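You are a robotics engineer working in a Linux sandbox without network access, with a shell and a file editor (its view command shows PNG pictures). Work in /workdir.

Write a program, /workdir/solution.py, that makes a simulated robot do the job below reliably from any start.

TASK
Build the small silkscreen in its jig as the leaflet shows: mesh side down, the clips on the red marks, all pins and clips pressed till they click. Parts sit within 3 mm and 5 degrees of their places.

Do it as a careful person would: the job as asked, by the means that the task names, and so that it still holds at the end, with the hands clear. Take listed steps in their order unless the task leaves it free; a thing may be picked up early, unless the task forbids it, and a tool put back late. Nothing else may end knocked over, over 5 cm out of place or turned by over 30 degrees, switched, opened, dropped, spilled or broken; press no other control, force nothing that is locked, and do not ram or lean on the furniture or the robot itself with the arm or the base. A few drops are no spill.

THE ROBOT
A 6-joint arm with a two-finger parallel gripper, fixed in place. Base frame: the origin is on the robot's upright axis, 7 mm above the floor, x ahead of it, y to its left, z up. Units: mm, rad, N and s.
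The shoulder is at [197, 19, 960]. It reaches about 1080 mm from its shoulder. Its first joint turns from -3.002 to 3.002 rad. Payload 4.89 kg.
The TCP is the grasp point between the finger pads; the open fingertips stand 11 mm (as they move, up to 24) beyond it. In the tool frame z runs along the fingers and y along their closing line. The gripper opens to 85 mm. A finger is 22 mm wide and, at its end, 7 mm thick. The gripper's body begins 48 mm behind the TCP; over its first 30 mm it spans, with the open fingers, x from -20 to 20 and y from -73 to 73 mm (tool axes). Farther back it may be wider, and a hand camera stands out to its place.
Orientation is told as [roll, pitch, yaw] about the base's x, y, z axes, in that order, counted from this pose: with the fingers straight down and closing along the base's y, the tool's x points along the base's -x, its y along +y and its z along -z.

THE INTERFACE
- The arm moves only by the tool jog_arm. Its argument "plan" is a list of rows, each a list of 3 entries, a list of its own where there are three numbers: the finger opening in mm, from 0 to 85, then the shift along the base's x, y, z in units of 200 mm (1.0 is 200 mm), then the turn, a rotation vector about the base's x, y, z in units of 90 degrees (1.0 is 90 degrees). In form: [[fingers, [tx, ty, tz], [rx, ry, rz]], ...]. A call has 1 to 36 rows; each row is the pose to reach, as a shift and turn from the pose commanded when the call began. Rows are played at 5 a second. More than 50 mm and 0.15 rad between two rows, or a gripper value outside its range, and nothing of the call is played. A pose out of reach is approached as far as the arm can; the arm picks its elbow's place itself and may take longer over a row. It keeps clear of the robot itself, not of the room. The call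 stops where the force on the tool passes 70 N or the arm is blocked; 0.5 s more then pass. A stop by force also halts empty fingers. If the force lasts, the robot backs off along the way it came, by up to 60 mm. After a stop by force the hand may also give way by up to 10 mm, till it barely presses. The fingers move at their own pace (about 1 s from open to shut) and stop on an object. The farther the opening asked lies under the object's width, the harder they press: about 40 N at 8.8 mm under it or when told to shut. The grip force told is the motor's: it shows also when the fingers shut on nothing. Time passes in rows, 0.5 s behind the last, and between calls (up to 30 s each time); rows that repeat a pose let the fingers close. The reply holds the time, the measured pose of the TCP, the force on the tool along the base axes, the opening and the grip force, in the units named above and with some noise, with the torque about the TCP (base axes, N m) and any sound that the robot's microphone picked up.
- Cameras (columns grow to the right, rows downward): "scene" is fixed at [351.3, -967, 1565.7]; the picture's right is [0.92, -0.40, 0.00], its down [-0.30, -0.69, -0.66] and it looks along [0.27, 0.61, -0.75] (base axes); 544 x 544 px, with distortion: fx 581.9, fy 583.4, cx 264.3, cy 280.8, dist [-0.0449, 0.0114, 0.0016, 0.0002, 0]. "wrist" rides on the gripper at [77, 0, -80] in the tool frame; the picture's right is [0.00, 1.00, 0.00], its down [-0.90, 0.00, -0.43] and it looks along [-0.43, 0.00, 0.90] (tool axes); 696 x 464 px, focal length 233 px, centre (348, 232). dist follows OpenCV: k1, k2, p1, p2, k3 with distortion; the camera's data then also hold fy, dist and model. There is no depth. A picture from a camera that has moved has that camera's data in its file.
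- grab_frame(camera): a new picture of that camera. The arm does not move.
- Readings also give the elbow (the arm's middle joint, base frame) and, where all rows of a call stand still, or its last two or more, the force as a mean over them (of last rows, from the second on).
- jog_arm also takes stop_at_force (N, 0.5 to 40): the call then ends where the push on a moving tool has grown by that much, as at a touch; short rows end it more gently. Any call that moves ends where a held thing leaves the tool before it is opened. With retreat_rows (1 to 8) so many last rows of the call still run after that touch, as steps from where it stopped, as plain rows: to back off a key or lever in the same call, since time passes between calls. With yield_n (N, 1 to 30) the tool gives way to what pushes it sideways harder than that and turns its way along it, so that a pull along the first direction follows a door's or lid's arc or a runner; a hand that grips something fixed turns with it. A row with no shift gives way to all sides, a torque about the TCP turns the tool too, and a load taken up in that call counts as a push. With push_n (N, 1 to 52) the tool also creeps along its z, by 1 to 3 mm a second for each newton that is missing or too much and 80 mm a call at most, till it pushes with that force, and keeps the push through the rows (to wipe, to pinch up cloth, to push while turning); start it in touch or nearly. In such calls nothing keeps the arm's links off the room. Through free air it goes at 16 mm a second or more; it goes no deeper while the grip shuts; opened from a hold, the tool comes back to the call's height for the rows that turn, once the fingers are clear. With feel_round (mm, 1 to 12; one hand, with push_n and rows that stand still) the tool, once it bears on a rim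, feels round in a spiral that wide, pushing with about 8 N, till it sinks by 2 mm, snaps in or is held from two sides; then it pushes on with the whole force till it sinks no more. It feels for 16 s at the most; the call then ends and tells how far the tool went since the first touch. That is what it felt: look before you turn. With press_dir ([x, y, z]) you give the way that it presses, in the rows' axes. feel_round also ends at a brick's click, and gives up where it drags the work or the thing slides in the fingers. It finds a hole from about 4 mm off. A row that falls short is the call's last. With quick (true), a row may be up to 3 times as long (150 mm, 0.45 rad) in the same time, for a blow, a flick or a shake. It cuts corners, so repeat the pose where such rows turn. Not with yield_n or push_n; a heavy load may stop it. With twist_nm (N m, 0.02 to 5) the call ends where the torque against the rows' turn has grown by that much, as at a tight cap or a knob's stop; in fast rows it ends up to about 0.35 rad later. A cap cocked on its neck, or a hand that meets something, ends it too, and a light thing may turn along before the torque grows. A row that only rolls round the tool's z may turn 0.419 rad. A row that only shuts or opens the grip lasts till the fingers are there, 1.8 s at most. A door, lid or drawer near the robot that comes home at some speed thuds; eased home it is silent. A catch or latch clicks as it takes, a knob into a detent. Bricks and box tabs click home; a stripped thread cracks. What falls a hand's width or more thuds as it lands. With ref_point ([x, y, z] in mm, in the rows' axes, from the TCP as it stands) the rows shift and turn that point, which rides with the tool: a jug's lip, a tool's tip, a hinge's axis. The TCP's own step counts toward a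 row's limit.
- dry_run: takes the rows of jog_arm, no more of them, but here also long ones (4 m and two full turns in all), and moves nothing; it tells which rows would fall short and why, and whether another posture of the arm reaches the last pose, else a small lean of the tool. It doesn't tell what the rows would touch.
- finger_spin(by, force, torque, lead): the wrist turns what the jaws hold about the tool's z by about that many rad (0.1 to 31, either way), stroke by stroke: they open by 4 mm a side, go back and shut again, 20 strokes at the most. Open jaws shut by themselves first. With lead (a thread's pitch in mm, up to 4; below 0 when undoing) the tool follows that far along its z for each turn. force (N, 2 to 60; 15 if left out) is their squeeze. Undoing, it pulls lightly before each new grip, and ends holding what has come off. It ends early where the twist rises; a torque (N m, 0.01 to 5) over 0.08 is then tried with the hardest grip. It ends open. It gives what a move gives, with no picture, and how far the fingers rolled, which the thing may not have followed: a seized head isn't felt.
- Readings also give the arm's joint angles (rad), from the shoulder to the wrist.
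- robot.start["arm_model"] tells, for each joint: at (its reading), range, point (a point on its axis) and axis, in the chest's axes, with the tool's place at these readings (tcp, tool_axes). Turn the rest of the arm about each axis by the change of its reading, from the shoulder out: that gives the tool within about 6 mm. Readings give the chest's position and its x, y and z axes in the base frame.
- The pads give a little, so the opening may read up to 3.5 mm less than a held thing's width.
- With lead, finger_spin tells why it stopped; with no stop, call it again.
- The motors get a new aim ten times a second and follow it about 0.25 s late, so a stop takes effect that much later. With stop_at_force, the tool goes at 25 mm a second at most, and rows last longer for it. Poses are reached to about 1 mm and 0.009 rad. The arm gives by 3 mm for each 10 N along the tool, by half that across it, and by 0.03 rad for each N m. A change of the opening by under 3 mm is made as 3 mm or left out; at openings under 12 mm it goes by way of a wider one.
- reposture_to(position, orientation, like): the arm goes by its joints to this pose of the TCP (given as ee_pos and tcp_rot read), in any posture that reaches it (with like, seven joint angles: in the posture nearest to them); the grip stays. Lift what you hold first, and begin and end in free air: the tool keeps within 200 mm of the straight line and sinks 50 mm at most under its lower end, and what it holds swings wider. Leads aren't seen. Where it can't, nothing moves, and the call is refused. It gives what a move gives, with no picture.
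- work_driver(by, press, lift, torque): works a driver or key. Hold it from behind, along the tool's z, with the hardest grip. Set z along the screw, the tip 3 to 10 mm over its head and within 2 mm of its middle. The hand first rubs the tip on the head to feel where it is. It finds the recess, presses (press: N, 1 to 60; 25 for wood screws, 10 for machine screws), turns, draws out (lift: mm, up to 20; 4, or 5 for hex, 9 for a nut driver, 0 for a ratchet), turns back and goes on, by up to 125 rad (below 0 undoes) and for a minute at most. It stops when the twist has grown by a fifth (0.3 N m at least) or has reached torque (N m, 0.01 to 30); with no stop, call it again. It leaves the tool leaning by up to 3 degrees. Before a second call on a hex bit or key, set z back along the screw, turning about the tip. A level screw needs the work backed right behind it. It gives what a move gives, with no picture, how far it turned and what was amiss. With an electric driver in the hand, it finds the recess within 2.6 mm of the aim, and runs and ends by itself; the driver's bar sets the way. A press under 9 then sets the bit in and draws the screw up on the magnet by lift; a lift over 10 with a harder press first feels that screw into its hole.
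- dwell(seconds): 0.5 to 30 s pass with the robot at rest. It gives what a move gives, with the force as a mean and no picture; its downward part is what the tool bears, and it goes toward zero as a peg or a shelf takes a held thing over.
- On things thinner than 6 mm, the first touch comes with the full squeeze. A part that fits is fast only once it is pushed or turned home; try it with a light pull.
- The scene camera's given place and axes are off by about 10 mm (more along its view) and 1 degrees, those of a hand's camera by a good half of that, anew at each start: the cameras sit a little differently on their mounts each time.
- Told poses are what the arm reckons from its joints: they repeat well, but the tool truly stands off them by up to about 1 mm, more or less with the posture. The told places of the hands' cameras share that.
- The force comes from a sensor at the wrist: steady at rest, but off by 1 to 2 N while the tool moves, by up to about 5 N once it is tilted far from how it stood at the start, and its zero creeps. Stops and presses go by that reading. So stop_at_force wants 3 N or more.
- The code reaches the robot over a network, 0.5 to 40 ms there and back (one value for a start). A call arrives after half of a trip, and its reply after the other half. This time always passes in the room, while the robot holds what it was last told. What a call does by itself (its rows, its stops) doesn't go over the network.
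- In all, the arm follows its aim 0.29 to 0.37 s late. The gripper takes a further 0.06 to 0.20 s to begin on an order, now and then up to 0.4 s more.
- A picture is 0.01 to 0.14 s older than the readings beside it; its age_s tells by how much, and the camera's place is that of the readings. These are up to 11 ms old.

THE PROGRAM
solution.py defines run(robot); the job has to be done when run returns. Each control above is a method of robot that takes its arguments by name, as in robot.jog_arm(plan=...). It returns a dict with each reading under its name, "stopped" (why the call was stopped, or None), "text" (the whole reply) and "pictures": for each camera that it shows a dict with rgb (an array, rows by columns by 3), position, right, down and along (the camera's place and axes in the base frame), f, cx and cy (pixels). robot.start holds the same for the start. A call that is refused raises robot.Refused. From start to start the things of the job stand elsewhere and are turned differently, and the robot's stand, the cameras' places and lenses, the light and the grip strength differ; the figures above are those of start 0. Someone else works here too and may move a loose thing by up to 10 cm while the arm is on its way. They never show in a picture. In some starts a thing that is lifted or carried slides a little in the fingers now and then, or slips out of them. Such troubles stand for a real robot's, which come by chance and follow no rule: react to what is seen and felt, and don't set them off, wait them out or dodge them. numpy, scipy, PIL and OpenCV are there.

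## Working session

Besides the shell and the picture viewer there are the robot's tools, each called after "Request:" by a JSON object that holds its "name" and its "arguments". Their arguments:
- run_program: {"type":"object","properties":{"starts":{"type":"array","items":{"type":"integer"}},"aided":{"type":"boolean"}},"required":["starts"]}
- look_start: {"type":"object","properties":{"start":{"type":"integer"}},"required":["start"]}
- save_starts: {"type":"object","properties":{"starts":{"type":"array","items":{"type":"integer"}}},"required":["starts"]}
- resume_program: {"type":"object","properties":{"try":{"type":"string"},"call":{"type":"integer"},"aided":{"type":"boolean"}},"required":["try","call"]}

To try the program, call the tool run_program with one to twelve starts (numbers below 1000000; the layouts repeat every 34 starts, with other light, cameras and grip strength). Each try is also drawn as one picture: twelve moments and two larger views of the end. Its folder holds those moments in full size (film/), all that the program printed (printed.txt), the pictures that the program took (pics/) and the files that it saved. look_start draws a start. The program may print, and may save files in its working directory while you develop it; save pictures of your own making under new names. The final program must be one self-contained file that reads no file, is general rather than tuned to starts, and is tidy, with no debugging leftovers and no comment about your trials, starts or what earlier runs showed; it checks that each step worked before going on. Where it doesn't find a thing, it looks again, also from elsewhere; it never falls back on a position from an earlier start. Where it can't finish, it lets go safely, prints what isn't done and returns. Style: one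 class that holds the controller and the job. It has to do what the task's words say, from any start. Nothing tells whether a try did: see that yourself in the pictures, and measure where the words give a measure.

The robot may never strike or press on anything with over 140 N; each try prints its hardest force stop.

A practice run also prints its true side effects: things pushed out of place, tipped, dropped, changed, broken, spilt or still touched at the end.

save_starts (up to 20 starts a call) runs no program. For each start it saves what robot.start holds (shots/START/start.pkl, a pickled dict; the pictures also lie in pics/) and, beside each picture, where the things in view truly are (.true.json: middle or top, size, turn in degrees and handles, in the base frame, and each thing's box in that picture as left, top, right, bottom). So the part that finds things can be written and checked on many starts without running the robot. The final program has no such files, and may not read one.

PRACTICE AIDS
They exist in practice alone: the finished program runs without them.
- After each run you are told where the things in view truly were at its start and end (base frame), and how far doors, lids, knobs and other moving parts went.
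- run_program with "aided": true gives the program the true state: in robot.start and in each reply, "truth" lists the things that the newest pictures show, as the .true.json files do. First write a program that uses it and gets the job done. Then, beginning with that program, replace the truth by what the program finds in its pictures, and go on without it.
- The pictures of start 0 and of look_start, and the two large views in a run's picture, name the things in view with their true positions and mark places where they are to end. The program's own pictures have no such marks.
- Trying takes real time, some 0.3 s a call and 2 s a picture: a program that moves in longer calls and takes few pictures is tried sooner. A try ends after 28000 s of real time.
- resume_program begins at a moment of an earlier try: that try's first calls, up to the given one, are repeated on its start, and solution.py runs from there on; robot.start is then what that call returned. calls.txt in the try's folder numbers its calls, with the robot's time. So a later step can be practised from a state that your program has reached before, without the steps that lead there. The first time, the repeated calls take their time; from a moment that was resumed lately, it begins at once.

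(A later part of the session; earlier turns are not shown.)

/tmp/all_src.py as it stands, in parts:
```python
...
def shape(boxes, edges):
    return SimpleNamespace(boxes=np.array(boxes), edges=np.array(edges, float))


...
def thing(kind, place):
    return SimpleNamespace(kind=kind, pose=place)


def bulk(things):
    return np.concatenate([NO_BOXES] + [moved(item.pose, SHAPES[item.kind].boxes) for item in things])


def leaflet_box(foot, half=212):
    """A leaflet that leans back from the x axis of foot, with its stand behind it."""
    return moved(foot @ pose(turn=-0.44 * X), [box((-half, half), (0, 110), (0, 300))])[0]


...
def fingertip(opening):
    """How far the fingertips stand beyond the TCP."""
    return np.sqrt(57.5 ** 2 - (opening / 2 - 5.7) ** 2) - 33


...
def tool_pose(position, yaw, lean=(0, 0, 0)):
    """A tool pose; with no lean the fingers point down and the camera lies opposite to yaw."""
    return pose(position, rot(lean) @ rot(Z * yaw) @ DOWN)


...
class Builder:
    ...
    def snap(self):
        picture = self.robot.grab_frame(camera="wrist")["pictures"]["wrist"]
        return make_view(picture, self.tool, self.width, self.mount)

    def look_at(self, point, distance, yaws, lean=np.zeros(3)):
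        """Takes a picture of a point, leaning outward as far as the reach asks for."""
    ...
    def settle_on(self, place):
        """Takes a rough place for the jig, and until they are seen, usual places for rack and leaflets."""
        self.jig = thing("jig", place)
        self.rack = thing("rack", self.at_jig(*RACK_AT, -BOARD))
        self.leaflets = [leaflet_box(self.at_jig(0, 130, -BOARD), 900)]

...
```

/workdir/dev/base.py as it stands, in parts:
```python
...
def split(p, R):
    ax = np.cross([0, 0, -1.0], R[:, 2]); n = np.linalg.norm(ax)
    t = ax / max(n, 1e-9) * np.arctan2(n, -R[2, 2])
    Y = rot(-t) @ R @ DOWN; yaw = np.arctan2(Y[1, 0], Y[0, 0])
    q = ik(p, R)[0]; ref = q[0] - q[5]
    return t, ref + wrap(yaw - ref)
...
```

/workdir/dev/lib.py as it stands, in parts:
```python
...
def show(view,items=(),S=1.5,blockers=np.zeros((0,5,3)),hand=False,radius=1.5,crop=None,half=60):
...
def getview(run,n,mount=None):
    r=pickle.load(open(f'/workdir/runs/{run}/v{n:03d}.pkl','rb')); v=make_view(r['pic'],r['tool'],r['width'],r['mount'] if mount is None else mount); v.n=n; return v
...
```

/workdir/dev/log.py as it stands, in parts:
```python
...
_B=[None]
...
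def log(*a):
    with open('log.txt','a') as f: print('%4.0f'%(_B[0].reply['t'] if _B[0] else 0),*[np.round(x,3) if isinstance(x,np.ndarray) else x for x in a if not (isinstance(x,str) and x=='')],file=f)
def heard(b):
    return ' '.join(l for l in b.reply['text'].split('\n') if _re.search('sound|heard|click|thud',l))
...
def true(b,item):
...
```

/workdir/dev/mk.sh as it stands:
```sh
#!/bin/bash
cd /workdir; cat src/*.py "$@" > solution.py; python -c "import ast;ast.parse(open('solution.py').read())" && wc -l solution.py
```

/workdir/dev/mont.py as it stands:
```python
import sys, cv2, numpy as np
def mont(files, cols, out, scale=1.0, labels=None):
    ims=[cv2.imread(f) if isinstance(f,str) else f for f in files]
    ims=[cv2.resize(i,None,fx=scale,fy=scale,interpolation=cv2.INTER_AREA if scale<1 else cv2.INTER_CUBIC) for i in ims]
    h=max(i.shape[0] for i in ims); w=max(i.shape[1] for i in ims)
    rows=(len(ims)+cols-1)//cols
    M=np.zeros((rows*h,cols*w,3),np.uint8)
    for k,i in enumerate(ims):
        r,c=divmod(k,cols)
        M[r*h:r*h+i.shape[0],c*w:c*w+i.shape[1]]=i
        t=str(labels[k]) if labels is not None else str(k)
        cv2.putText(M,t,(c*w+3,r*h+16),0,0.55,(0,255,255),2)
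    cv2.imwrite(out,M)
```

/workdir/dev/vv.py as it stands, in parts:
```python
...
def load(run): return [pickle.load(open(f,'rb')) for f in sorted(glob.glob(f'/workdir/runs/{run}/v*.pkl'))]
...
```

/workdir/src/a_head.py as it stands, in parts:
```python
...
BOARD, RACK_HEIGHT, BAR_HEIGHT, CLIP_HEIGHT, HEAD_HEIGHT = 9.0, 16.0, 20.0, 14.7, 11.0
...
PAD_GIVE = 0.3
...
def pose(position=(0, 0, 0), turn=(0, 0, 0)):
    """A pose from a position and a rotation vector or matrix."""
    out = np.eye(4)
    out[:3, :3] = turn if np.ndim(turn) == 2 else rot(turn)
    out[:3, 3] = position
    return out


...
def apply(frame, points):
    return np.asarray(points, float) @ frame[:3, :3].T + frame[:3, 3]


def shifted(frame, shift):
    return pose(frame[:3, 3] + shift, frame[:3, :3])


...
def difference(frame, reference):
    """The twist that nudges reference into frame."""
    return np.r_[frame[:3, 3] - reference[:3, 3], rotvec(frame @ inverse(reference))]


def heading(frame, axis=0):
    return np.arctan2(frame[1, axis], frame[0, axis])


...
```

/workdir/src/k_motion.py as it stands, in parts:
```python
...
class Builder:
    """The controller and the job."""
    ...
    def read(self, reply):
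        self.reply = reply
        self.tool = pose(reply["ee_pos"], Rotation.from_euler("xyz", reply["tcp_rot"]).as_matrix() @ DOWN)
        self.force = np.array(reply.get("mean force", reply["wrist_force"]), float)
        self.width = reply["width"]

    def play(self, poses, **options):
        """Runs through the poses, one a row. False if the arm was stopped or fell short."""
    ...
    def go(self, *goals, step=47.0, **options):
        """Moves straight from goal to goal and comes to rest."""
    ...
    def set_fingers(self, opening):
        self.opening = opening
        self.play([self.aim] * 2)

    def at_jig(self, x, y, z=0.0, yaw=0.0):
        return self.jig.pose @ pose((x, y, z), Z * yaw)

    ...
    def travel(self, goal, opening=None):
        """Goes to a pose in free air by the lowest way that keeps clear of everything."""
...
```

Request:
{"name": "run_program", "arguments": {"starts": [3,5], "aided": true}}

```text
start 3: the program ran to its end; ended at 573 s after 364 calls; force stops 1, the hardest at 70 N; side effects: sf clip3 is still touched; picture: runs/013_start3/film.png
truly, at the start (base frame, mm): long frame bar middle [673.0, -376.0, 757.0], turned 10.0 degrees; short frame bar middle [389.0, -322.0, 757.0], turned -103.0 degrees; long frame bar middle [714.0, -289.0, 757.0], turned -164.0 degrees; short frame bar middle [460.0, -357.0, 757.0], turned -95.0 degrees; yellow mesh panel middle [654.0, -779.0, 757.0], turned -92.0 degrees; corner pin middle [385.0, -445.0, 754.0], turned 49.0 degrees; corner pin middle [479.0, -803.0, 755.0], turned 133.0 degrees; corner pin middle [388.0, -676.0, 754.0], turned -177.0 degrees; corner pin middle [527.0, -299.0, 754.0], turned 77.0 degrees; red frame clip middle [397.0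, -566.0, 755.0], turned 12.0 degrees; red frame clip middle [431.0, -828.0, 755.0], turned -21.0 degrees; red frame clip middle [508.0, -699.0, 755.0], turned 45.0 degrees; red frame clip middle [556.0, -790.0, 755.0], turned -2.0 degrees; brass thumb nut middle [482.0, -29.0, 754.0], turned -88.0 degrees; green pilot lens middle [553.0, 4.0, 773.0], turned -88.0 degrees; brass thumb nut middle [480.0, 27.0, 754.0], turned -88.0 degrees
truly, at the end (base frame, mm): long frame bar middle [541.0, -560.0, 766.0], turned 91.0 degrees; short frame bar middle [612.0, -652.0, 766.0], turned 2.0 degrees; long frame bar middle [672.0, -556.0, 766.0], turned 96.0 degrees; short frame bar middle [460.0, -355.0, 757.0], turned -95.0 degrees; yellow mesh panel middle [526.0, -560.0, 786.0], turned -44.0 degrees; corner pin middle [682.0, -649.0, 773.0], turned 71.0 degrees; corner pin middle [484.0, -343.0, 754.0], turned 92.0 degrees; red frame clip middle [677.0, -596.0, 772.0], turned -89.0 degrees; red frame clip middle [624.0, -495.0, 763.0], turned 97.0 degrees; red frame clip middle [492.0, -468.0, 754.0], turned -172.0 degrees; red frame clip middle [551.0, -604.0, 785.0], turned 93.0 degrees; silkscreen leaflet middle [850.0, -657.0, 880.0], turned -92.0 degrees; worn rubber middle [631.0, -948.0, 751.0], turned 2.0 degrees; new rubber middle [457.0, -1012.0, 751.0], turned -88.0 degrees

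start 5: the program ran to its end; ended at 573 s after 367 calls; force stops 0; side effects: none; picture: runs/013_start5/film.png
truly, at the start (base frame, mm): long frame bar middle [227.0, 584.0, 749.0], turned -81.0 degrees; short frame bar middle [150.0, 408.0, 749.0], turned -14.0 degrees; long frame bar middle [95.0, 578.0, 749.0], turned -84.0 degrees; short frame bar middle [152.0, 597.0, 749.0], turned -87.0 degrees; yellow mesh panel middle [593.0, 648.0, 749.0], turned 99.0 degrees; corner pin middle [298.0, 493.0, 746.0], turned 14.0 degrees; corner pin middle [648.0, 511.0, 746.0], turned -33.0 degrees; corner pin middle [514.0, 420.0, 746.0], turned -1.0 degrees; corner pin middle [452.0, 408.0, 746.0], turned 148.0 degrees; red frame clip middle [545.0, 492.0, 747.0], turned 176.0 degrees; red frame clip middle [280.0, 401.0, 747.0], turned -156.0 degrees; red frame clip middle [711.0, 609.0, 747.0], turned -118.0 degrees; red frame clip middle [609.0, 426.0, 747.0], turned -89.0 degrees
truly, at the end (base frame, mm): long frame bar middle [390.0, 686.0, 758.0], turned 7.0 degrees; short frame bar middle [305.0, 606.0, 758.0], turned 97.0 degrees; long frame bar middle [407.0, 549.0, 758.0], turned -173.0 degrees; short frame bar middle [492.0, 629.0, 758.0], turned 97.0 degrees; yellow mesh panel middle [399.0, 618.0, 758.0], turned -173.0 degrees; corner pin middle [484.0, 698.0, 764.0], turned 178.0 degrees; corner pin middle [297.0, 675.0, 764.0], turned 158.0 degrees; corner pin middle [314.0, 538.0, 765.0], turned -129.0 degrees; corner pin middle [501.0, 561.0, 764.0], turned -38.0 degrees; red frame clip middle [352.0, 678.0, 765.0], turned 7.0 degrees; red frame clip middle [446.0, 557.0, 764.0], turned -173.0 degrees; red frame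 clip middle [367.0, 548.0, 764.0], turned -173.0 degrees; red frame clip middle [431.0, 688.0, 765.0], turned 7.0 degrees; silkscreen leaflet middle [480.0, 862.0, 872.0], turned 13.0 degrees; worn rubber middle [785.0, 675.0, 743.0], turned 97.0 degrees; new rubber middle [865.0, 507.0, 743.0], turned 7.0 degrees
```

```bash
cd /workdir && cat runs/013_start5/log.txt | cut -c1-200
```

```text
  74 inspect long bar 2 merit 0.90 tilt 0.2 [226.99 584.86 739.06] 17 T [-0.  -0.9 -0.1] tilt 0/0
  78   hover 18 cost 0.0 slot 0 [-0.24  0.2   0.26 -0.   -0.   -0.  ] support 0.90
  80   down True [ 0.22  0.01 -0.07 -0.    0.   -0.  ] [0.1 0.3 0.5]
  82   shut 22.1 32.6 [0.01 0.29 0.88] None
  83   in hand 19 [ 0.06  0.35 -0.13  0.01 -0.   -0.  ] support 0.75 w 22.1 T [ 0.5 -0.6 -0.1] tilt 0/0
  87   in hand 20 [-0.38  0.2   0.08  0.01 -0.01 -0.  ] support 0.73 w 22.1 T [ 0.7 -0.2  0.1] tilt 0/0
  89   put True [ 0.19  0.23  3.23  0.   -0.01 -0.  ] [-2.9 -2.   9.2] [-0.09, -0.25, 0.02] None
  89   in hand 21 [-0.22  0.14 -0.36  0.01  0.02  0.  ] support 0.81 w 22.1 T [ 0.1  0.3 -0.7] tilt 2/2
  92   left 22 T [-0.4  0.1 -3.3] tilt 0/1
  95   sits [-0.01  0.22  0.21  0.01 -0.   -0.  ] support 0.86
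 105 inspect long bar 2 merit 0.87 tilt 0.2 [ 94.88 578.4  739.26] 25 T [ 0.1 -0.4 -0.3] tilt 0/0
 108   hover 26 cost 0.0 slot 1 [ 0.09  0.05  0.04 -0.   -0.   -0.  ] support 0.85
 111   down True [ 0.54  0.07 -0.26  0.   -0.    0.  ] [-0.1  0.4  0.4]
 113   shut 22.1 32.7 [-0.01  0.5   0.68] None
 114   in hand 27 [-0.34  0.34  0.29  0.01 -0.    0.  ] support 0.72 w 22.1 T [ 0.1 -0.9 -0. ] tilt 0/0
 118   in hand 28 [0.48 0.28 0.25 0.   0.   0.  ] support 0.73 w 22.1 T [ 0.3 -0.8 -0.7] tilt 0/0
 120   put True [ 0.64  0.19  0.32 -0.    0.    0.  ] [ 0.  -0.3  5.6] [-0.08, 0.05, 0.01] None
 120   in hand 29 [0.16 0.24 0.27 0.01 0.01 0.  ] support 0.77 w 22.1 T [-0.3 -0.2 -0.1] tilt 0/0
 123   left 30 T [-0.4  0.1 -0.4] tilt 0/0
 126   sits [ 0.22  0.22  0.47 -0.01  0.01 -0.  ] support 0.84
 136 inspect short bar 2 merit 0.90 tilt 0.8 [151.13 597.86 739.02] 33 T [ 0.7 -0.9 -0. ] tilt 0/1
 139   hover 34 cost 0.0 slot 0 [-0.04 -0.1   0.01 -0.   -0.   -0.  ] support 0.93
 142   down True [ 0.04 -0.02 -0.08 -0.    0.   -0.  ] [0.3 0.8 1.2]
 144   shut 22.1 32.6 [0.13 0.51 1.11] None
 145   in hand 35 [ 0.03  0.37 -0.39  0.01  0.   -0.  ] support 0.75 w 22.1 T [ 0.2 -0.8 -0.3] tilt 0/0
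 151   in hand 36 [ 0.05  0.17  0.18  0.   -0.    0.  ] support 0.68 w 22.1 T [-0.1 -0.1  0.5] tilt 1/0
 154   put True [ 0.2   0.06  0.04  0.   -0.    0.  ] [-0.6 -0.3  4.8] [-0.21, -0.05, -0.01] None
 154   in hand 37 [ 0.52  0.05 -0.77  0.    0.01  0.  ] support 0.78 w 22.1 T [ 0.  -0.1 -0.9] tilt 1/1
 156   left 38 T [ 0.1  0.3 -0.1] tilt 0/0
 160   sits [ 0.26  0.51 -0.07  0.   -0.02  0.  ] support 0.75
 169 inspect short bar 2 merit 0.90 tilt 0.3 [150.15 408.61 738.96] 41 T [-0.2 -0.6  0. ] tilt 0/0
 173   hover 42 cost 0.0 slot 1 [ 0.12  0.14 -0.06  0.    0.   -0.  ] support 0.82
 176   down True [ 0.14 -0.32 -0.26  0.    0.   -0.  ] [-0.1  1.   1. ]
 177   shut 22.1 33.2 [-0.03  0.85  1.23] None
 178   in hand 43 [-0.26  0.21  0.74  0.   -0.01 -0.  ] support 0.71 w 22.1 T [-0.4 -0.6  0.9] tilt 0/0
 182   in hand 44 [ 0.18  0.37 -0.39  0.   -0.01 -0.  ] support 0.67 w 22.1 T [-0.1  0.9  0. ] tilt 1/1
 185   put True [ 0.32 -0.61  0.02 -0.    0.   -0.  ] [-0.5 -0.9  4.9] [-0.05, -0.04, 0.0] None
 185   in hand 45 [-0.72  0.12 -1.13  0.    0.01 -0.  ] support 0.84 w 22.1 T [-0.1  0.1 -1.2] tilt 0/1
 187   left 46 T [-0.4 -0.1 -0.1] tilt 0/0
 190   sits [-0.09  0.1   0.41 -0.   -0.   -0.  ] support 0.83
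 200 inspect pin 2 merit 0.59 tilt 78.0 [511.02 420.   746.72] 49 T [-0.4  0.1  0. ] tilt 76/78
 206   hover 50 cost 4.5 slot 3 [-0.33 -0.52 -0.08 -0.   -0.   -0.01] support 0.79
 209   down True [ 0.2   0.05 -0.04  0.   -0.   -0.  ] [ 1.  -2.3 -3.1]
 211   shut 15.6 28.9 [ 0.99 -2.06 -2.88] None
 212   in hand 51 [-0.02  0.11  0.82  0.    0.02 -0.  ] support 0.89 w 15.6 T [-0.4  0.2  1. ] tilt 76/79
 217   in hand 52 [-0.37  0.45  0.95 -0.    0.01  0.  ] support 0.82 w 15.6 T [-0.8 -1.   0.6] tilt 2/1
 219   put True [ 0.44 -0.18  1.93  0.01 -0.    0.  ] [-0.9 -2.   6.1] [0.35, -0.23, 0.09] None
 219   in hand 53 [ 0.42  0.14  0.73 -0.    0.03  0.  ] support 0.62 w 15.6 T [-0.5 -0.4  0.6] tilt 3/1
 222   left 54 T [-1.6 -1.3 -1.2] tilt 9/0
 226   touch False [0.08 0.22 7.08] [0.1 0.5 0.9]
 229   push 10 [1.18 0.72 4.78] [0.8  1.65 8.02]
 231   push 20 [1.18 0.92 3.38] [-0.24  1.15 17.87]
 233   push 35 [ 1.18  1.02 -1.32] [-2.23 -0.3  30.36] heard: snap
 235   push 50 [ 1.38  1.32 -1.42] [-3.99 -4.25 48.05]
 236   pressed 55 T [-0.1 -0.4 -1.2] tilt 0/0
 244 inspect pin 2 merit 0.68 tilt 78.3 [454.73 406.29 746.62] 57 T [ 0.2 -0.1  0.1] tilt 76/78
 250   hover 58 cost 2.0 slot 1 [ 0.32  0.23 -0.05  0.    0.    0.01] support 0.80
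 253   down True [-0.32 -0.    0.06  0.    0.01 -0.  ] [-1.5  0.6  3.3]
 254   shut 15.6 31.4 [-1.73  0.63  3.39] None
 255   in hand 59 [-0.33  0.27  0.43 -0.    0.02  0.  ] support 0.83 w 15.6 T [-0.2 -0.4  0.4] tilt 76/79
 262   in hand 60 [-1.44  0.38  0.48 -0.    0.01  0.  ] support 0.74 w 15.6 T [ 1.3 -0.9 -0.1] tilt 2/1
 264   put True [-0.2   0.49 -1.56 -0.   -0.   -0.01] [-0.9  1.4  2.1] [-0.28, -0.21, 0.09] None
 264   in hand 61 [-1.02  0.23 -0.09  0.    0.02 -0.  ] support 0.43 w 15.6 T [ 0.6 -0.4  0.6] tilt 2/2
 267   left 62 T [-0.1 -0.1  0.2] tilt 3/0
 271   touch False [0.34 0.15 6.4 ] [0.1 1.  0.8]
 273   push 10 [0.04 0.35 4.1 ] [-1.19 -0.35  8.88]
 275   push 20 [ 0.04  0.15 -0.2 ] [-3.12 -2.29 16.51] heard: snap
 277   push 35 [ 0.34  0.25 -0.4 ] [-6.84 -5.83 32.91]
 280   push 50 [ 0.54  0.45 -0.6 ] [-10.04  -8.9   48.08]
 281   pressed 63 T [-0.2  0.4 -0.5] tilt 0/0
 295 inspect pin 2 merit 0.69 tilt 77.3 [645.18 513.01 746.61] 65 T [-0.1 -0.2  0.2] tilt 76/77
 300   hover 66 cost 2.3 slot 2 [ 0.33 -0.24 -0.06 -0.   -0.    0.01] support 0.67
 303   down True [ 0.41 -0.28 -0.27  0.    0.    0.  ] [ 0.9 -1.9 -1.5]
 305   shut 16.1 31.5 [ 1.11 -2.05 -1.72] None
 306   in hand 67 [-0.67  0.12  0.32 -0.    0.02  0.  ] support 0.93 w 16.1 T [0.  0.2 0.8] tilt 76/79
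 312   in hand 68 [-0.33  0.31  0.44 -0.    0.01  0.  ] support 0.75 w 16.1 T [-0.9  0.6  0.4] tilt 2/1
 314   put True [ 0.14  0.06  2.43 -0.   -0.01  0.  ] [-0.2 -3.3  4.7] [0.0, -0.15, 0.03] None
 314   in hand 69 [-0.2   0.21  0.18 -0.    0.01  0.  ] support 0.63 w 16.1 T [-0.4  0.4 -0.3] tilt 2/0
 318   left 70 T [-0.1  0.5  2.7] tilt 2/0
 321   touch False [ 0.44 -0.32 12.7 ] [0.1 0.1 1.8]
 324   push 10 [ 0.84 -0.42  6.1 ] [-0.08 -0.05  5.65]
 326   push 20 [1.04 0.18 3.7 ] [-1.19 -2.2  16.71]
 328   push 35 [ 0.84 -0.62 -0.7 ] [-3.12 -6.63 30.71] heard: snap
 330   push 50 [ 0.94 -0.52 -0.8 ] [ -5.62 -11.    47.85]
 332   pressed 71 T [ 0.1  0.6 -0.8] tilt 0/0
 340 inspect pin 2 merit 0.59 tilt 79.2 [295.86 490.63 746.05] 73 T [-0.2 -0.1  0.6] tilt 76/79
 344   hover 74 cost 3.8 slot 0 [-0.29 -0.48 -0.05  0.   -0.    0.  ] support 0.49
 347   down True [ 0.25  0.09  0.52  0.    0.   -0.  ] [-0.8 -1.4 -2.5]
 348   shut 15.6 31.8 [-0.39 -1.34 -2.69] None
 349   in hand 75 [-0.54  0.05 -0.86 -0.   -0.05 -0.  ] support 0.42 w 15.6 T [-0.2  0.4 -0.8] tilt 76/82
 355   in hand 76 [-0.64  0.04 -0.73  0.   -0.03  0.  ] support 0.68 w 15.6 T [ 0.2  0.2 -0.1] tilt 3/2
 357   put True [ 0.15  0.07  2.24  0.   -0.01  0.  ] [ 0.7 -3.3  2.5] [0.16, -0.32, 0.1] None
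 357   in hand 77 [-0.37 -0.05 -0.72  0.   -0.04  0.  ] support 0.26 w 15.6 T [ 0.7  0.3 -0.2] tilt 4/2
 360   left 78 T [-0.2  0.3  0.1] tilt 4/0
 364   touch False [ 0.43  0.33 10.84] [0.  0.5 0.2]
 366   push 10 [1.73 0.53 4.93] [1.03 0.64 7.2 ]
 368   push 20 [ 1.93  0.53 -0.36] [ 1.09 -1.54 16.06] heard: snap
 370   push 35 [ 2.03  0.53 -0.56] [-0.77 -5.96 32.71]
 373   push 50 [ 2.13  0.53 -0.67] [-3.41 -9.31 47.79]
 374   pressed 79 T [ 0.  -0.6 -0.5] tilt 0/0
 382 inspect panel 2 merit 0.69 tilt 0.1 [592.58 648.74 739.4 ] 81 T [ 0.4 -0.7 -0.4] tilt 0/0
 386   hover 82 cost 1.7 slot 0 [-0.02 -0.18  0.01 -0.   -0.    0.  ] support 0.81
 388   down True [ 0.05  0.37  0.27  0.   -0.   -0.  ] [0.  0.7 1.2]
 390   shut 6.0 35.8 [0.11 0.83 1.15] None
 391   in hand 83 [-0.33  0.44 -0.18 -0.   -0.   -0.  ] support 0.69 w 6.0 T [-0.3 -0.9 -1. ] tilt 0/0
 395   in hand 84 [-0.48  0.06  0.39  0.01 -0.    0.  ] support 0.76 w 6.0 T [ 0.  -0.4 -0.4] tilt 1/1
 397   put True [-0.21  0.24 -1.37  0.    0.01 -0.01] [0.  1.6 0.5] [-0.19, 0.01, 0.02] None
 397   in hand 85 [-0.37  0.33 -0.99 -0.02  0.01 -0.  ] support 0.74 w 6.0 T [ 0.7 -0.2 -0.5] tilt 1/1
 400   left 86 T [ 0.2  0.5 -8.5] tilt 0/0
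 403   sits [-0.97  0.92  0.87 -0.01 -0.    0.  ] support 0.62
 415 inspect clip 2 merit 0.71 tilt 0.2 [609.24 426.35 740.01] 89 T [-0.2 -0.4 -0.3] tilt 0/0
 417   hover 90 cost 0.5 slot 0 [-0.25 -0.26 -0.23 -0.   -0.    0.  ] support 0.59
 420   down True [-0.02  0.19 -0.12  0.   -0.   -0.01] [-0.3  0.9  1.3]
 421   shut 36.5 34.7 [-0.23  0.88  1.55] None
 422   in hand 91 [ 0.1   0.21  0.63 -0.   -0.04  0.  ] support 0.70 w 36.5 T [0.1 0.1 0.1] tilt 0/2
 426   in hand 92 [-0.13  0.13  0.87  0.    0.02 -0.  ] support 0.90 w 36.5 T [-0.3  0.4  0.5] tilt 0/1
 428   put True [-0.55  0.56  2.39  0.    0.   -0.  ] [0.  0.3 6.5] [-0.12, 0.06, 0.02] None
 428   in hand 93 [ 0.45  0.04  0.22  0.    0.03 -0.  ] support 0.80 w 36.5 T [-0.8  0.3 -0.3] tilt 0/2
 431   left 94 T [-0.6 -0.8 -0.6] tilt 0/0
 435   touch False [0.08 0.54 1.8 ] [0.4 0.6 1.8]
 438   push 10 [0.08 1.84 0.8 ] [-0.96  0.37  8.43]
 440   push 20 [0.08 1.94 0.5 ] [-1.69 -1.01 18.45]
 442   push 35 [0.08 2.04 0.1 ] [-4.1  -4.67 32.78]
 444   push 50 [ 0.38  2.04 -0.1 ] [-6.64 -8.52 48.05]
 446   pressed 95 T [-0.1 -0.2  1.8] tilt 0/0
 454 inspect clip 2 merit 0.78 tilt 0.7 [544.81 491.92 739.94] 97 T [ 0.1  0.1 -0.2] tilt 0/1
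 455   hover 98 cost 0.6 slot 2 [-0.26  0.21 -0.24 -0.    0.    0.01] support 0.66
 458   down True [ 0.14 -0.2  -0.05  0.   -0.   -0.01] [0.8 1.2 1. ]
 460   shut 36.5 32.1 [0.52 1.24 1.41] None
 461   in hand 99 [ 0.08  0.21  0.06  0.01 -0.03 -0.  ] support 0.69 w 36.5 T [ 0.9 -0.3 -0.9] tilt 0/1
 467   in hand 100 [-0.55  0.19  0.62  0.01 -0.01 -0.  ] support 0.82 w 36.5 T [-0.   0.3 -0.7] tilt 1/1
 470   put True [ 0.34  0.36  2.22  0.   -0.   -0.01] [-0.2  0.8  7.4] [-0.19, -0.01, 0.03] None
 470   in hand 101 [-0.02  0.09 -0.07  0.01  0.01 -0.  ] support 0.76 w 36.5 T [-1.   0.3 -0.5] tilt 1/1
 473   left 102 T [-0.1  0.2 -0.4] tilt 0/0
 477   touch False [0.29 0.07 1.7 ] [0.3 0.9 1.7]
 479   push 10 [0.09 1.27 0.8 ] [-0.29  1.92  8.34]
 481   push 20 [0.29 1.67 0.3 ] [-1.43 -0.26 18.47]
 484   push 35 [0.59 1.47 0.3 ] [-3.15 -3.22 32.69]
 486   push 50 [0.79 1.47 0.1 ] [-4.9  -6.24 47.91]
 487   pressed 103 T [ 0.3 -0.4  1.8] tilt 0/0
 502 inspect clip 2 merit 0.86 tilt 0.2 [710.72 609.57 739.44] 105 T [ 0.3 -0.5  0.3] tilt 0/0
 504   hover 106 cost 0.9 slot 3 [-0.27 -0.31 -0.28 -0.    0.   -0.  ] support 0.72
 506   down True [ 0.04  0.32  0.37 -0.    0.    0.  ] [0.2 0.9 0.1]
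 508   shut 36.5 34.2 [-0.11  0.95  0.27] None
 509   in hand 107 [-0.34  0.41  0.37  0.   -0.04  0.  ] support 0.47 w 36.5 T [-0.  -0.6  0. ] tilt 0/2
 512   in hand 108 [0.05 0.3  1.33 0.   0.02 0.  ] support 0.62 w 36.5 T [ 0.5 -0.6 -0.4] tilt 1/1
 514   put True [ 0.35  1.19  3.09  0.   -0.   -0.  ] [-0.1 -0.5  9. ] [-0.05, 0.13, 0.01] None
 514   in hand 109 [0.2  0.26 1.45 0.   0.01 0.  ] support 0.70 w 36.5 T [-0.2 -0.7  0.2] tilt 1/0
 518   left 110 T [-0.1 -0.4 -1.3] tilt 0/0
 522   touch False [-0.38  0.29  1.8 ] [0.2 1.4 2.3]
 524   push 10 [-0.28  0.19  1.4 ] [-0.86 -0.33  8.69]
 526   push 20 [ 0.23 -0.31  0.4 ] [-2.34 -2.81 18.31]
 528   push 35 [ 0.03  0.19 -0.5 ] [-4.9  -5.34 32.6 ] heard: snap
 530   push 50 [ 0.23  0.19 -0.6 ] [-7.88 -8.71 48.3 ]
 532   pressed 111 T [0.3 0.8 0.8] tilt 0/0
 544 inspect clip 2 merit 0.68 tilt 0.3 [279.79 401.09 739.94] 113 T [ 0.2 -0.1 -0.2] tilt 0/0
 546   hover 114 cost 0.9 slot 1 [-0.38 -0.04 -0.14 -0.    0.   -0.  ] support 0.75
 548   down True [ 0.2   0.63  0.45 -0.01  0.    0.  ] [0.2 1.3 1.5]
 550   shut 36.5 35.4 [0.29 1.14 1.71] None
 551   in hand 115 [-0.29  0.2  -0.08 -0.   -0.03  0.01] support 0.70 w 36.5 T [ 0.8  0.5 -0.7] tilt 0/2
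 554   in hand 116 [-0.11  0.1   0.33  0.   -0.01 -0.  ] support 0.68 w 36.5 T [ 0.8 -0.4 -0.9] tilt 1/1
 556   put True [ 0.    0.5   2.31  0.    0.   -0.  ] [-0.4 -0.3  8.3] [-0.15, 0.1, 0.01] None
 556   in hand 117 [ 0.69  0.14 -0.01  0.   -0.02  0.  ] support 0.68 w 36.5 T [ 0.8  0.5 -0.5] tilt 0/1
 559   left 118 T [-0.1 -0.5 -0.5] tilt 0/0
 562   touch False [0.12 0.66 1.7 ] [0.2 1.2 2.4]
 565   push 10 [0.22 0.76 1.4 ] [-1.04 -0.25  8.86]
 567   push 20 [0.52 1.06 0.9 ] [-2.95 -2.29 18.55]
 569   push 35 [ 0.42  0.96 -0.2 ] [-6.03 -5.26 32.76] heard: snap
 572   push 50 [ 0.62  1.16 -0.4 ] [-8.55 -7.76 48.33]
 573   pressed 119 T [-0.1  0.1  0.8] tilt 0/0
```

```bash
cd /workdir && head -48 runs/013_start3/log.txt | cut -c1-180
```

```text
  74 inspect long bar 2 merit 0.90 tilt 0.3 [ 672.43 -377.62  746.83] 17 T [0.6 1.6 0.2] tilt 0/0
  78   hover 18 cost 0.0 slot 1 [ 0.11 -0.04  0.09 -0.   -0.   -0.  ] support 0.87
  81   down True [ 0.24 -0.48 -0.07  0.    0.    0.  ] [0.1 0.  0. ]
  82   shut 22.0 34.9 [0.23 0.14 0.12] None
  83   in hand 19 [-0.5  -0.02  1.21  0.   -0.02 -0.  ] support 0.61 w 22.0 T [ 0.4  1.3 -1.9] tilt 0/1
  87   in hand 20 [-0.61 -0.02  0.85 -0.   -0.02 -0.  ] support 0.62 w 22.0 T [ 0.6  1.  -1.9] tilt 0/1
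  89   put False [ 0.16  0.43  6.43 -0.01 -0.    0.  ] [0.1 0.5 0.3] [0.08, 0.01, 0.01] stopped in row 9: the force on the tool changed by as much as was asked; the commanded pose 
  89   in hand 21 [-0.48 -0.05  2.48  0.   -0.01 -0.  ] support 0.77 w 22.0 T [ 1.4  1.7 -0.5] tilt 2/1
  92   left 22 T [ 1.4  0.3 -6. ] tilt 0/1
  95   sits [ 0.3   0.15  0.59 -0.    0.   -0.  ] support 0.91
 105 inspect long bar 2 merit 0.85 tilt 0.5 [ 713.55 -291.01  746.78] 25 T [0.5 1.9 0.2] tilt 0/1
 109   hover 26 cost 0.0 slot 0 [-0.09 -0.03  0.06 -0.    0.   -0.  ] support 0.92
 112   down True [-0.42  0.28  0.1  -0.   -0.   -0.  ] [-0.1  0.3  0.2]
 113   shut 22.0 34.6 [0.01 0.29 0.29] None
 114   in hand 27 [-0.07 -0.02  0.1  -0.    0.   -0.  ] support 0.77 w 22.0 T [-0.   0.9  0.4] tilt 0/0
 119   in hand 28 [-0.61  0.09 -0.04 -0.    0.   -0.  ] support 0.78 w 22.0 T [1.4 1.6 0.2] tilt 1/0
 121   put True [ 0.    0.15  0.36 -0.   -0.    0.  ] [0.4 3.9 3.2] [0.0, 0.1, -0.02] None
 121   in hand 29 [-0.32 -0.02 -0.07 -0.01  0.   -0.  ] support 0.80 w 22.0 T [ 0.7  1.4 -0. ] tilt 1/0
 124   left 30 T [0.7 1.  0.1] tilt 0/0
 128   sits [ 0.12 -0.03  0.13  0.01  0.    0.01] support 0.87
 140 inspect short bar 2 merit 0.88 tilt 0.8 [ 459.2  -357.91  746.71] 33 T [0.9 0.9 0.3] tilt 0/1
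 144   hover 34 cost 0.0 slot 1 [ 0.18  0.24  0.09 -0.    0.    0.  ] support 0.83
 147   down True [ 0.11  0.17 -0.05 -0.    0.    0.  ] [0.3 0.3 0.2]
 148   shut 22.0 34.2 [0.11 0.27 0.21] None
 150   in hand 35 [ 1.69  0.07  0.62  0.   -0.01  0.02] support 0.24 w 11.9 T [  0.7   1.8 -24.3] tilt 0/1
 153   in hand 36 [-0.01 -0.02  0.5  -0.   -0.02 -0.  ] support 0.15 w 11.9 T [-147.5  109.7  -36. ] tilt 0/1
 156   put True [ 0.38  0.29 -1.28 -0.    0.   -0.  ] [0.4 0.1 0.5] [-0.01, 0.05, 0.01] None
 156   in hand 37 [-0.69 -0.12  1.67 -0.   -0.06  0.  ] support 0.39 w 11.9 T [-147.4  109.8   -5.6] tilt 0/3
 158   left 38 T [-147.3  109.7   -7.3] tilt 0/0
 162   sits [-0.01 -0.22 -0.69 -0.    0.01 -0.  ] support 0.29
 177 inspect short bar 2 merit 0.86 tilt 0.3 [ 388.55 -322.88  746.58] 41 T [0.4 0.9 0.4] tilt 0/0
 180   hover 42 cost 0.0 slot 0 [ 0.12 -0.21  0.09 -0.    0.   -0.  ] support 0.80
 183   down True [ 0.73 -0.24 -0.23  0.   -0.    0.  ] [-0.3 -0.1  0.2]
 185   shut 22.0 35.0 [-0.01  0.07  0.37] None
 186   in hand 43 [ 0.06  0.09 -0.46  0.   -0.   -0.  ] support 0.75 w 22.0 T [ 0.6  0.9 -0.2] tilt 0/0
 190   in hand 44 [ 0.15  0.08 -0.2   0.   -0.   -0.  ] support 0.67 w 22.0 T [1.4 0.7 0.3] tilt 0/0
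 192   put True [ 0.34  0.03 -0.21 -0.    0.   -0.  ] [ 0.  -0.1  1.3] [-0.06, 0.0, 0.04] None
 192   in hand 45 [ 0.2   0.18 -0.47  0.    0.   -0.  ] support 0.81 w 22.0 T [1.2 0.6 0.2] tilt 0/0
 195   left 46 T [1.1 0.8 0.6] tilt 0/0
 198   sits [ 0.18  0.07  0.12 -0.   -0.02  0.  ] support 0.83
 207 inspect pin 2 merit 0.59 tilt 77.7 [ 381.78 -447.96  754.05] 49 T [1.  0.4 0.7] tilt 76/78
 212   hover 50 cost 2.0 slot 1 [-0.13 -0.04 -0.11  0.   -0.    0.01] support 0.71
 215   down True [ 0.27  0.22 -0.52  0.   -0.   -0.  ] [-2.6 -1.8  0.3]
 217   shut 15.5 31.8 [-2.46 -1.84  0.41] None
 218   in hand 51 [-0.36  0.12  0.51 -0.    0.03  0.  ] support 0.86 w 15.5 T [0.6 0.3 0.8] tilt 76/79
 225   in hand 52 [ 0.29  0.17  1.64 -0.    0.01  0.  ] support 0.64 w 15.5 T [1.2 1.6 0.1] tilt 2/1
 227   put False [ 0.12  0.23  9.69  0.    0.   -0.  ] [-1.6 -1.   0.5] [0.1, -0.18, -0.04] stopped in row 7: the force on the tool changed by as much as was asked; the commanded p
 227   in hand 53 [ 0.71  0.28  1.1  -0.    0.07  0.  ] support 0.74 w 15.5 T [1.6 2.3 0.3] tilt 2/4
```

```bash
cd /workdir && cat > dev/v1.py <<'E'
import sys
exec(open('/workdir/dev/lib.py').read())
run=sys.argv[1]; ims=[];lab=[]
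S=float(os.environ.get('S',1)); cols=int(os.environ.get('C',2))
for a in sys.argv[2:]:
    n=int(a); r=pickle.load(open(f'/workdir/runs/{run}/v{n:03d}.pkl','rb')); v=getview(run,n)
    items=[thing(k,p) for k,p,_ in r['world']]+([thing(r['held'],r['tool']@r['grip'])] if r['held'] else [])
    if os.environ.get('N'): items=[]
    im=show(v,items,S,bulk([i for i in items]))
    if os.environ.get('K'):
        x0,y0,x1,y1=[int(int(k)*S) for k in os.environ['K'].split(',')]; im=im[y0:y1,x0:x1].copy()
    ims.append(im); lab.append(a)
mont(ims,cols,'/workdir/view/a.png',1,lab)
E
N=1 S=1.6 K=130,60,570,400 python dev/v1.py 013_start5 95 103 111 119; grep -n "push_n" runs/013_start5/calls.txt | tail -3 | cut -c1-300
```

```text
(no output)
```

View /workdir/view/a.png

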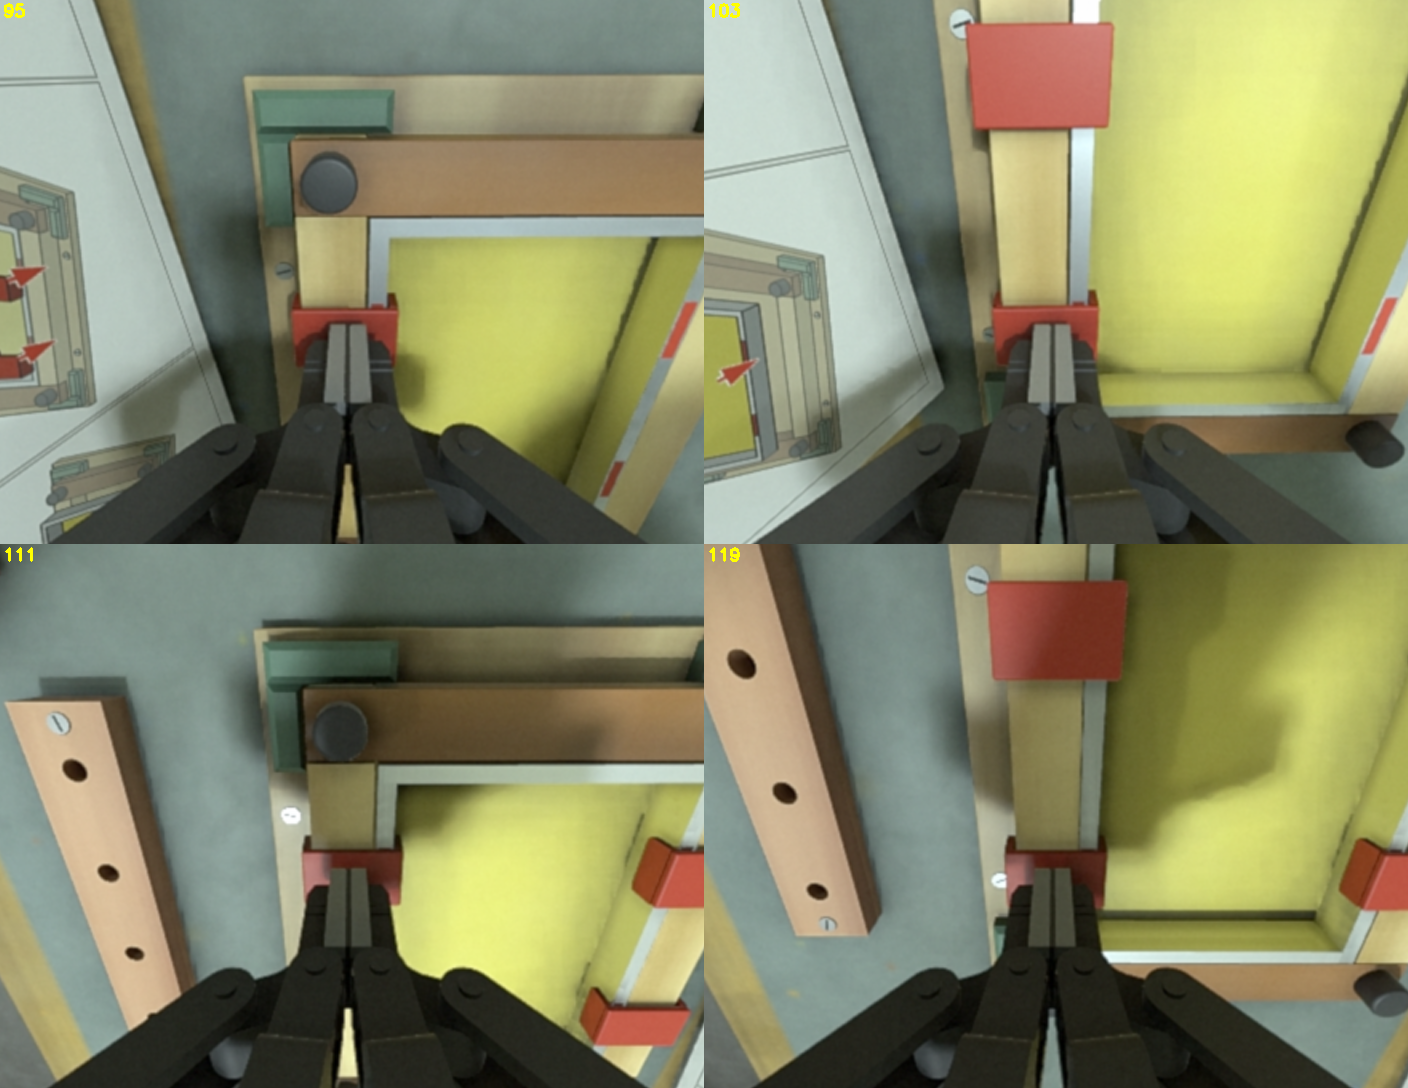

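```bash
cd /workdir && tail -8 runs/013_start5/calls.txt | cut -c1-200; cat >> dev/log.py <<'E'
def restore(robot,run,n):
    r=_pk.load(open(f'/workdir/runs/{run}/v{n:03d}.pkl','rb'))
    if 'ee_pos' not in robot.start: robot.start=robot.dwell(seconds=0.5)
    b=Builder(robot); _B[0]=b; b.mount=r['mount']; b.settle_on(r['world'][0][1]); b.opening=b.width
    b.leaflets=[leaflet_box(b.at_jig(0,140,-9))]
    for k,p,slot in r['world'][2:]:
        t=thing(k,p); t.slot=slot; t.merit=0.5
        (b.loose if slot is None else b.built).append(t)
    if r['held']: b.held=thing(r['held'],r['tool']@r['grip']); b.grip=r['grip']; b.opening=max(0,b.width-10)
    return b
E
cat > dev/x6.py <<'E'
def run(robot):
    b=restore(robot,'013_start5',119)
    clips=[c for c in b.built if c.kind=='clip']
    for c in clips:
        tool=tool_pose(apply(c.pose,(0,0,CLIP_HEIGHT))+(fingertip(0)-PAD_GIVE)*Z,heading(c.pose)+np.pi/2)
        b.travel(shifted(tool,25*Z),0.0)
        ok=b.go(shifted(tool,-3*Z),step=4.0,stop_at_force=4)
        log('slot',c.slot,'touch',difference(b.tool,tool)[:3],b.force,heard(b))
        b.play([b.aim]*12,push_n=52); log('  push',difference(b.tool,tool)[:3],b.force,b.reply['moment'],heard(b))
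        if c.slot==0: log(b.reply['text'])
        b.go(shifted(tool,30*Z)); log(heard(b))
    for c in clips:
        tool=tool_pose(apply(c.pose,(0,0,4))+(fingertip(36))*Z,heading(c.pose)+np.pi/2)
        b.travel(shifted(tool,25*Z),48.0); b.go(tool,step=6.0,stop_at_force=5); b.set_fingers(26.0)
        log('slot',c.slot,'grip',b.width,b.force)
        for k in range(2):
            b.go(shifted(b.aim,1.1*Z)); log('  pull',difference(b.tool,tool)[:3],b.force,heard(b))
        b.go(tool); b.set_fingers(48.0); b.go(shifted(tool,30*Z))
E
dev/mk.sh dev/log.py dev/x6.py
```

```text
360 560.1 s jog_arm
361 562.4 s jog_arm
362 564.7 s jog_arm
363 566.9 s jog_arm
364 569.2 s jog_arm
365 571.5 s jog_arm
366 572.7 s jog_arm
367 572.7 s grab_frame
1122 solution.py
```

Request:
{"name": "resume_program", "arguments": {"try": "013_start5", "call": 366, "aided": true}}

```text
start 5: the program ran to its end; ended at 661 s after 51 calls; force stops 0; side effects: none; picture: runs/014_start5/film.png
truly, at the start (base frame, mm): long frame bar middle [227.0, 584.0, 749.0], turned -81.0 degrees; short frame bar middle [150.0, 408.0, 749.0], turned -14.0 degrees; long frame bar middle [95.0, 578.0, 749.0], turned -84.0 degrees; short frame bar middle [152.0, 597.0, 749.0], turned -87.0 degrees; yellow mesh panel middle [593.0, 648.0, 749.0], turned 99.0 degrees; corner pin middle [298.0, 493.0, 746.0], turned 14.0 degrees; corner pin middle [648.0, 511.0, 746.0], turned -33.0 degrees; corner pin middle [514.0, 420.0, 746.0], turned -1.0 degrees; corner pin middle [452.0, 408.0, 746.0], turned 148.0 degrees; red frame clip middle [545.0, 492.0, 747.0], turned 176.0 degrees; red frame clip middle [280.0, 401.0, 747.0], turned -156.0 degrees; red frame clip middle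 [711.0, 609.0, 747.0], turned -118.0 degrees; red frame clip middle [609.0, 426.0, 747.0], turned -89.0 degrees
truly, at the end (base frame, mm): long frame bar middle [390.0, 686.0, 758.0], turned 7.0 degrees; short frame bar middle [305.0, 606.0, 758.0], turned 97.0 degrees; long frame bar middle [407.0, 549.0, 758.0], turned -173.0 degrees; short frame bar middle [492.0, 629.0, 758.0], turned 97.0 degrees; yellow mesh panel middle [399.0, 618.0, 758.0], turned -173.0 degrees; corner pin middle [484.0, 698.0, 764.0], turned 178.0 degrees; corner pin middle [314.0, 538.0, 765.0], turned -129.0 degrees; corner pin middle [501.0, 561.0, 764.0], turned -37.0 degrees; red frame clip middle [352.0, 678.0, 765.0], turned 7.0 degrees; red frame clip middle [447.0, 558.0, 764.0], turned -173.0 degrees; red frame clip middle [368.0, 548.0, 764.0], turned -173.0 degrees; red frame clip middle [431.0, 688.0, 765.0], turned 7.0 degrees; silkscreen leaflet middle [480.0, 862.0, 872.0], turned 13.0 degrees; worn rubber middle [785.0, 675.0, 743.0], turned 97.0 degrees; new rubber middle [865.0, 507.0, 743.0], turned 7.0 degrees
```

```bash
cd /workdir && cat runs/014_start5/log.txt | cut -c1-250; ls pics; python - <<'E'
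import cv2
import glob
print(glob.glob('/workdir/view/*')[:40])
E
```

```text
 577 slot 0 touch [-0.02  0.74  1.5 ] [0.8 1.1 2.6]
 580   push [ 0.18  1.84 -0.2 ] [-5.02 -5.46 41.43] [-0.3, 0.27, -0.08]
 580 t: 579.7
ee_pos: [430.3, 689.0, 794.3]
tcp_rot: [0.007, -0.005, 0.117]
wrist_force: [-6.3, -7.0, 52.5]
mean force: [-5.02, -5.46, 41.43]
moment: [-0.3, 0.27, -0.08]
width: 0.0
gripper_force: 26.7
joint angles: [0.906, 0.887, 0.0, 1.201, 2.096, 1.569, 0.787]
elbow: [257.9, 263.0, 1227.9]
joints allow a turn about the tool's z of: [2.269, -3.84]
chest position: [-1.0, -1.3, 960.1]
chest axes: [[1.0, 0.0, 0.0009], [0.0, 1.0, 0.0013], [-0.0009, -0.0013, 1.0]]
 581
 584 slot 2 touch [-0.01  0.47  1.7 ] [0.5 0.8 2.4]
 588   push [ 0.19  2.07 -0.2 ] [-5.62 -6.46 41.68] [-0.4, 0.18, -0.16]
 589
 597 slot 3 touch [ 0.33 -0.01  0.6 ] [0.2 1.1 1.7]
 600   push [ 0.23 -0.11 -0.4 ] [-7.46 -7.74 43.13] [-0.42, 0.21, 0.02]
 601
 605 slot 1 touch [-0.38  0.36  0.5 ] [0.2 0.9 2.3]
 608   push [-0.18  0.36 -0.4 ] [-7.89 -7.23 42.93] [-0.36, 0.29, 0.03]
 609
 619 slot 0 grip 36.5 [0.21 1.25 1.41]
 620   pull [0.18 0.34 0.75] [0.1 1.4 0.9]
 621   pull [0.28 0.24 2.45] [-0.2  1.3  0.6]
 629 slot 2 grip 36.5 [0.07 1.03 1.57]
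 630   pull [0.29 0.37 1.35] [0.  1.1 1.2]
 631   pull [0.49 0.77 2.35] [-0.1  0.7  1.1]
 645 slot 3 grip 36.5 [0.05 1.04 1.07]
 646   pull [0.72 0.59 0.65] [ 0.2  0.8 -0.2]
 647   pull [0.72 0.59 2.35] [ 0.1  1.2 -0.5]
 655 slot 1 grip 36.5 [0.41 0.93 1.61]
 656   pull [0.32 0.66 0.85] [0.8 1.  0.2]
 657   pull [0.42 0.56 1.85] [0.5 0.8 0.1]
['/workdir/view/a.png', '/workdir/view/c.png', '/workdir/view/b.png']
```

```bash
cd /workdir && ls runs/014_start5 runs/014_start5/film; python -c "
import cv2
im=cv2.imread('runs/014_start5/film.png'); print(im.shape)
cv2.imwrite('view/a.png',im[int(im.shape[0]*0.55):])"
```

```text
runs/014_start5:
calls.txt
film
film.png
log.txt
printed.txt
solution.py

runs/014_start5/film:
00_0s.png
01_27s.png
02_74s.png
03_99s.png
04_126s.png
05_160s.png
06_222s.png
07_280s.png
08_347s.png
09_430s.png
10_593s.png
11_661s.png
(1000, 1280, 3)
```

View /workdir/view/a.png

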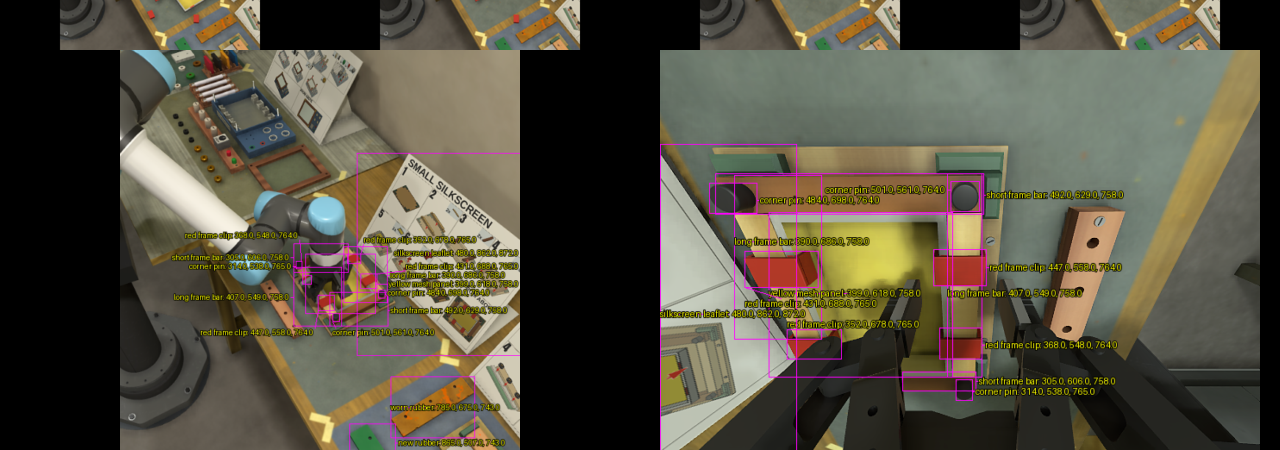

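```bash
cd /workdir && cat > dev/x6.py <<'E'
def run(robot):
    b=restore(robot,'013_start5',119)
    clips={c.slot:c for c in b.built if c.kind=='clip'}
    J=b.jig.pose[:3,:3]
    def press(c,dx=0,dy=0):
        tool=tool_pose(apply(c.pose,(0,0,CLIP_HEIGHT))+J@(dx,dy,0)+(fingertip(0)-PAD_GIVE)*Z,heading(c.pose)+np.pi/2)
        b.travel(shifted(tool,15*Z),0.0); b.set_fingers(0.0)
        ok=b.go(shifted(tool,-3*Z),step=4.0,stop_at_force=4); z0=difference(b.tool,tool)[2]
        b.play([b.aim]*12,push_n=52); h=heard(b); log('slot',c.slot,(dx,dy),'touch %.1f push %.1f'%(z0,difference(b.tool,tool)[2]),h)
        b.go(shifted(tool,20*Z)); return 'snap' in h
    def shove(c,dx,dy):
        tool=tool_pose(apply(c.pose,(0,0,6))+(fingertip(36))*Z,heading(c.pose)+np.pi/2)
        b.travel(shifted(tool,20*Z),48.0); b.set_fingers(48.0); b.go(tool,step=6.0,stop_at_force=5); b.set_fingers(26.0)
        p=b.tool; b.go(shifted(b.aim,J@(dx,dy,0))); log(' shoved',J.T@difference(b.tool,p)[:3],J.T@b.force,heard(b))
        b.set_fingers(48.0); b.go(shifted(tool,20*Z)); b.snap(); log(true(b,c))
    c=clips[0]
    for d in ((0,-10),(0,10),(-9,0),(9,0)):
        if press(c,*d): break
    c=clips[2]
    for d in ((-1.2,0),(-1.2,0),(-1.2,0)):
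        shove(c,*d)
        if press(c): break
    for yaw in (0,np.pi):
        b.look_at(apply(clips[0].pose,(0,0,10)),125,[heading(b.jig.pose)+yaw])
E
dev/mk.sh dev/log.py dev/x6.py
```

```text
1128 solution.py
```

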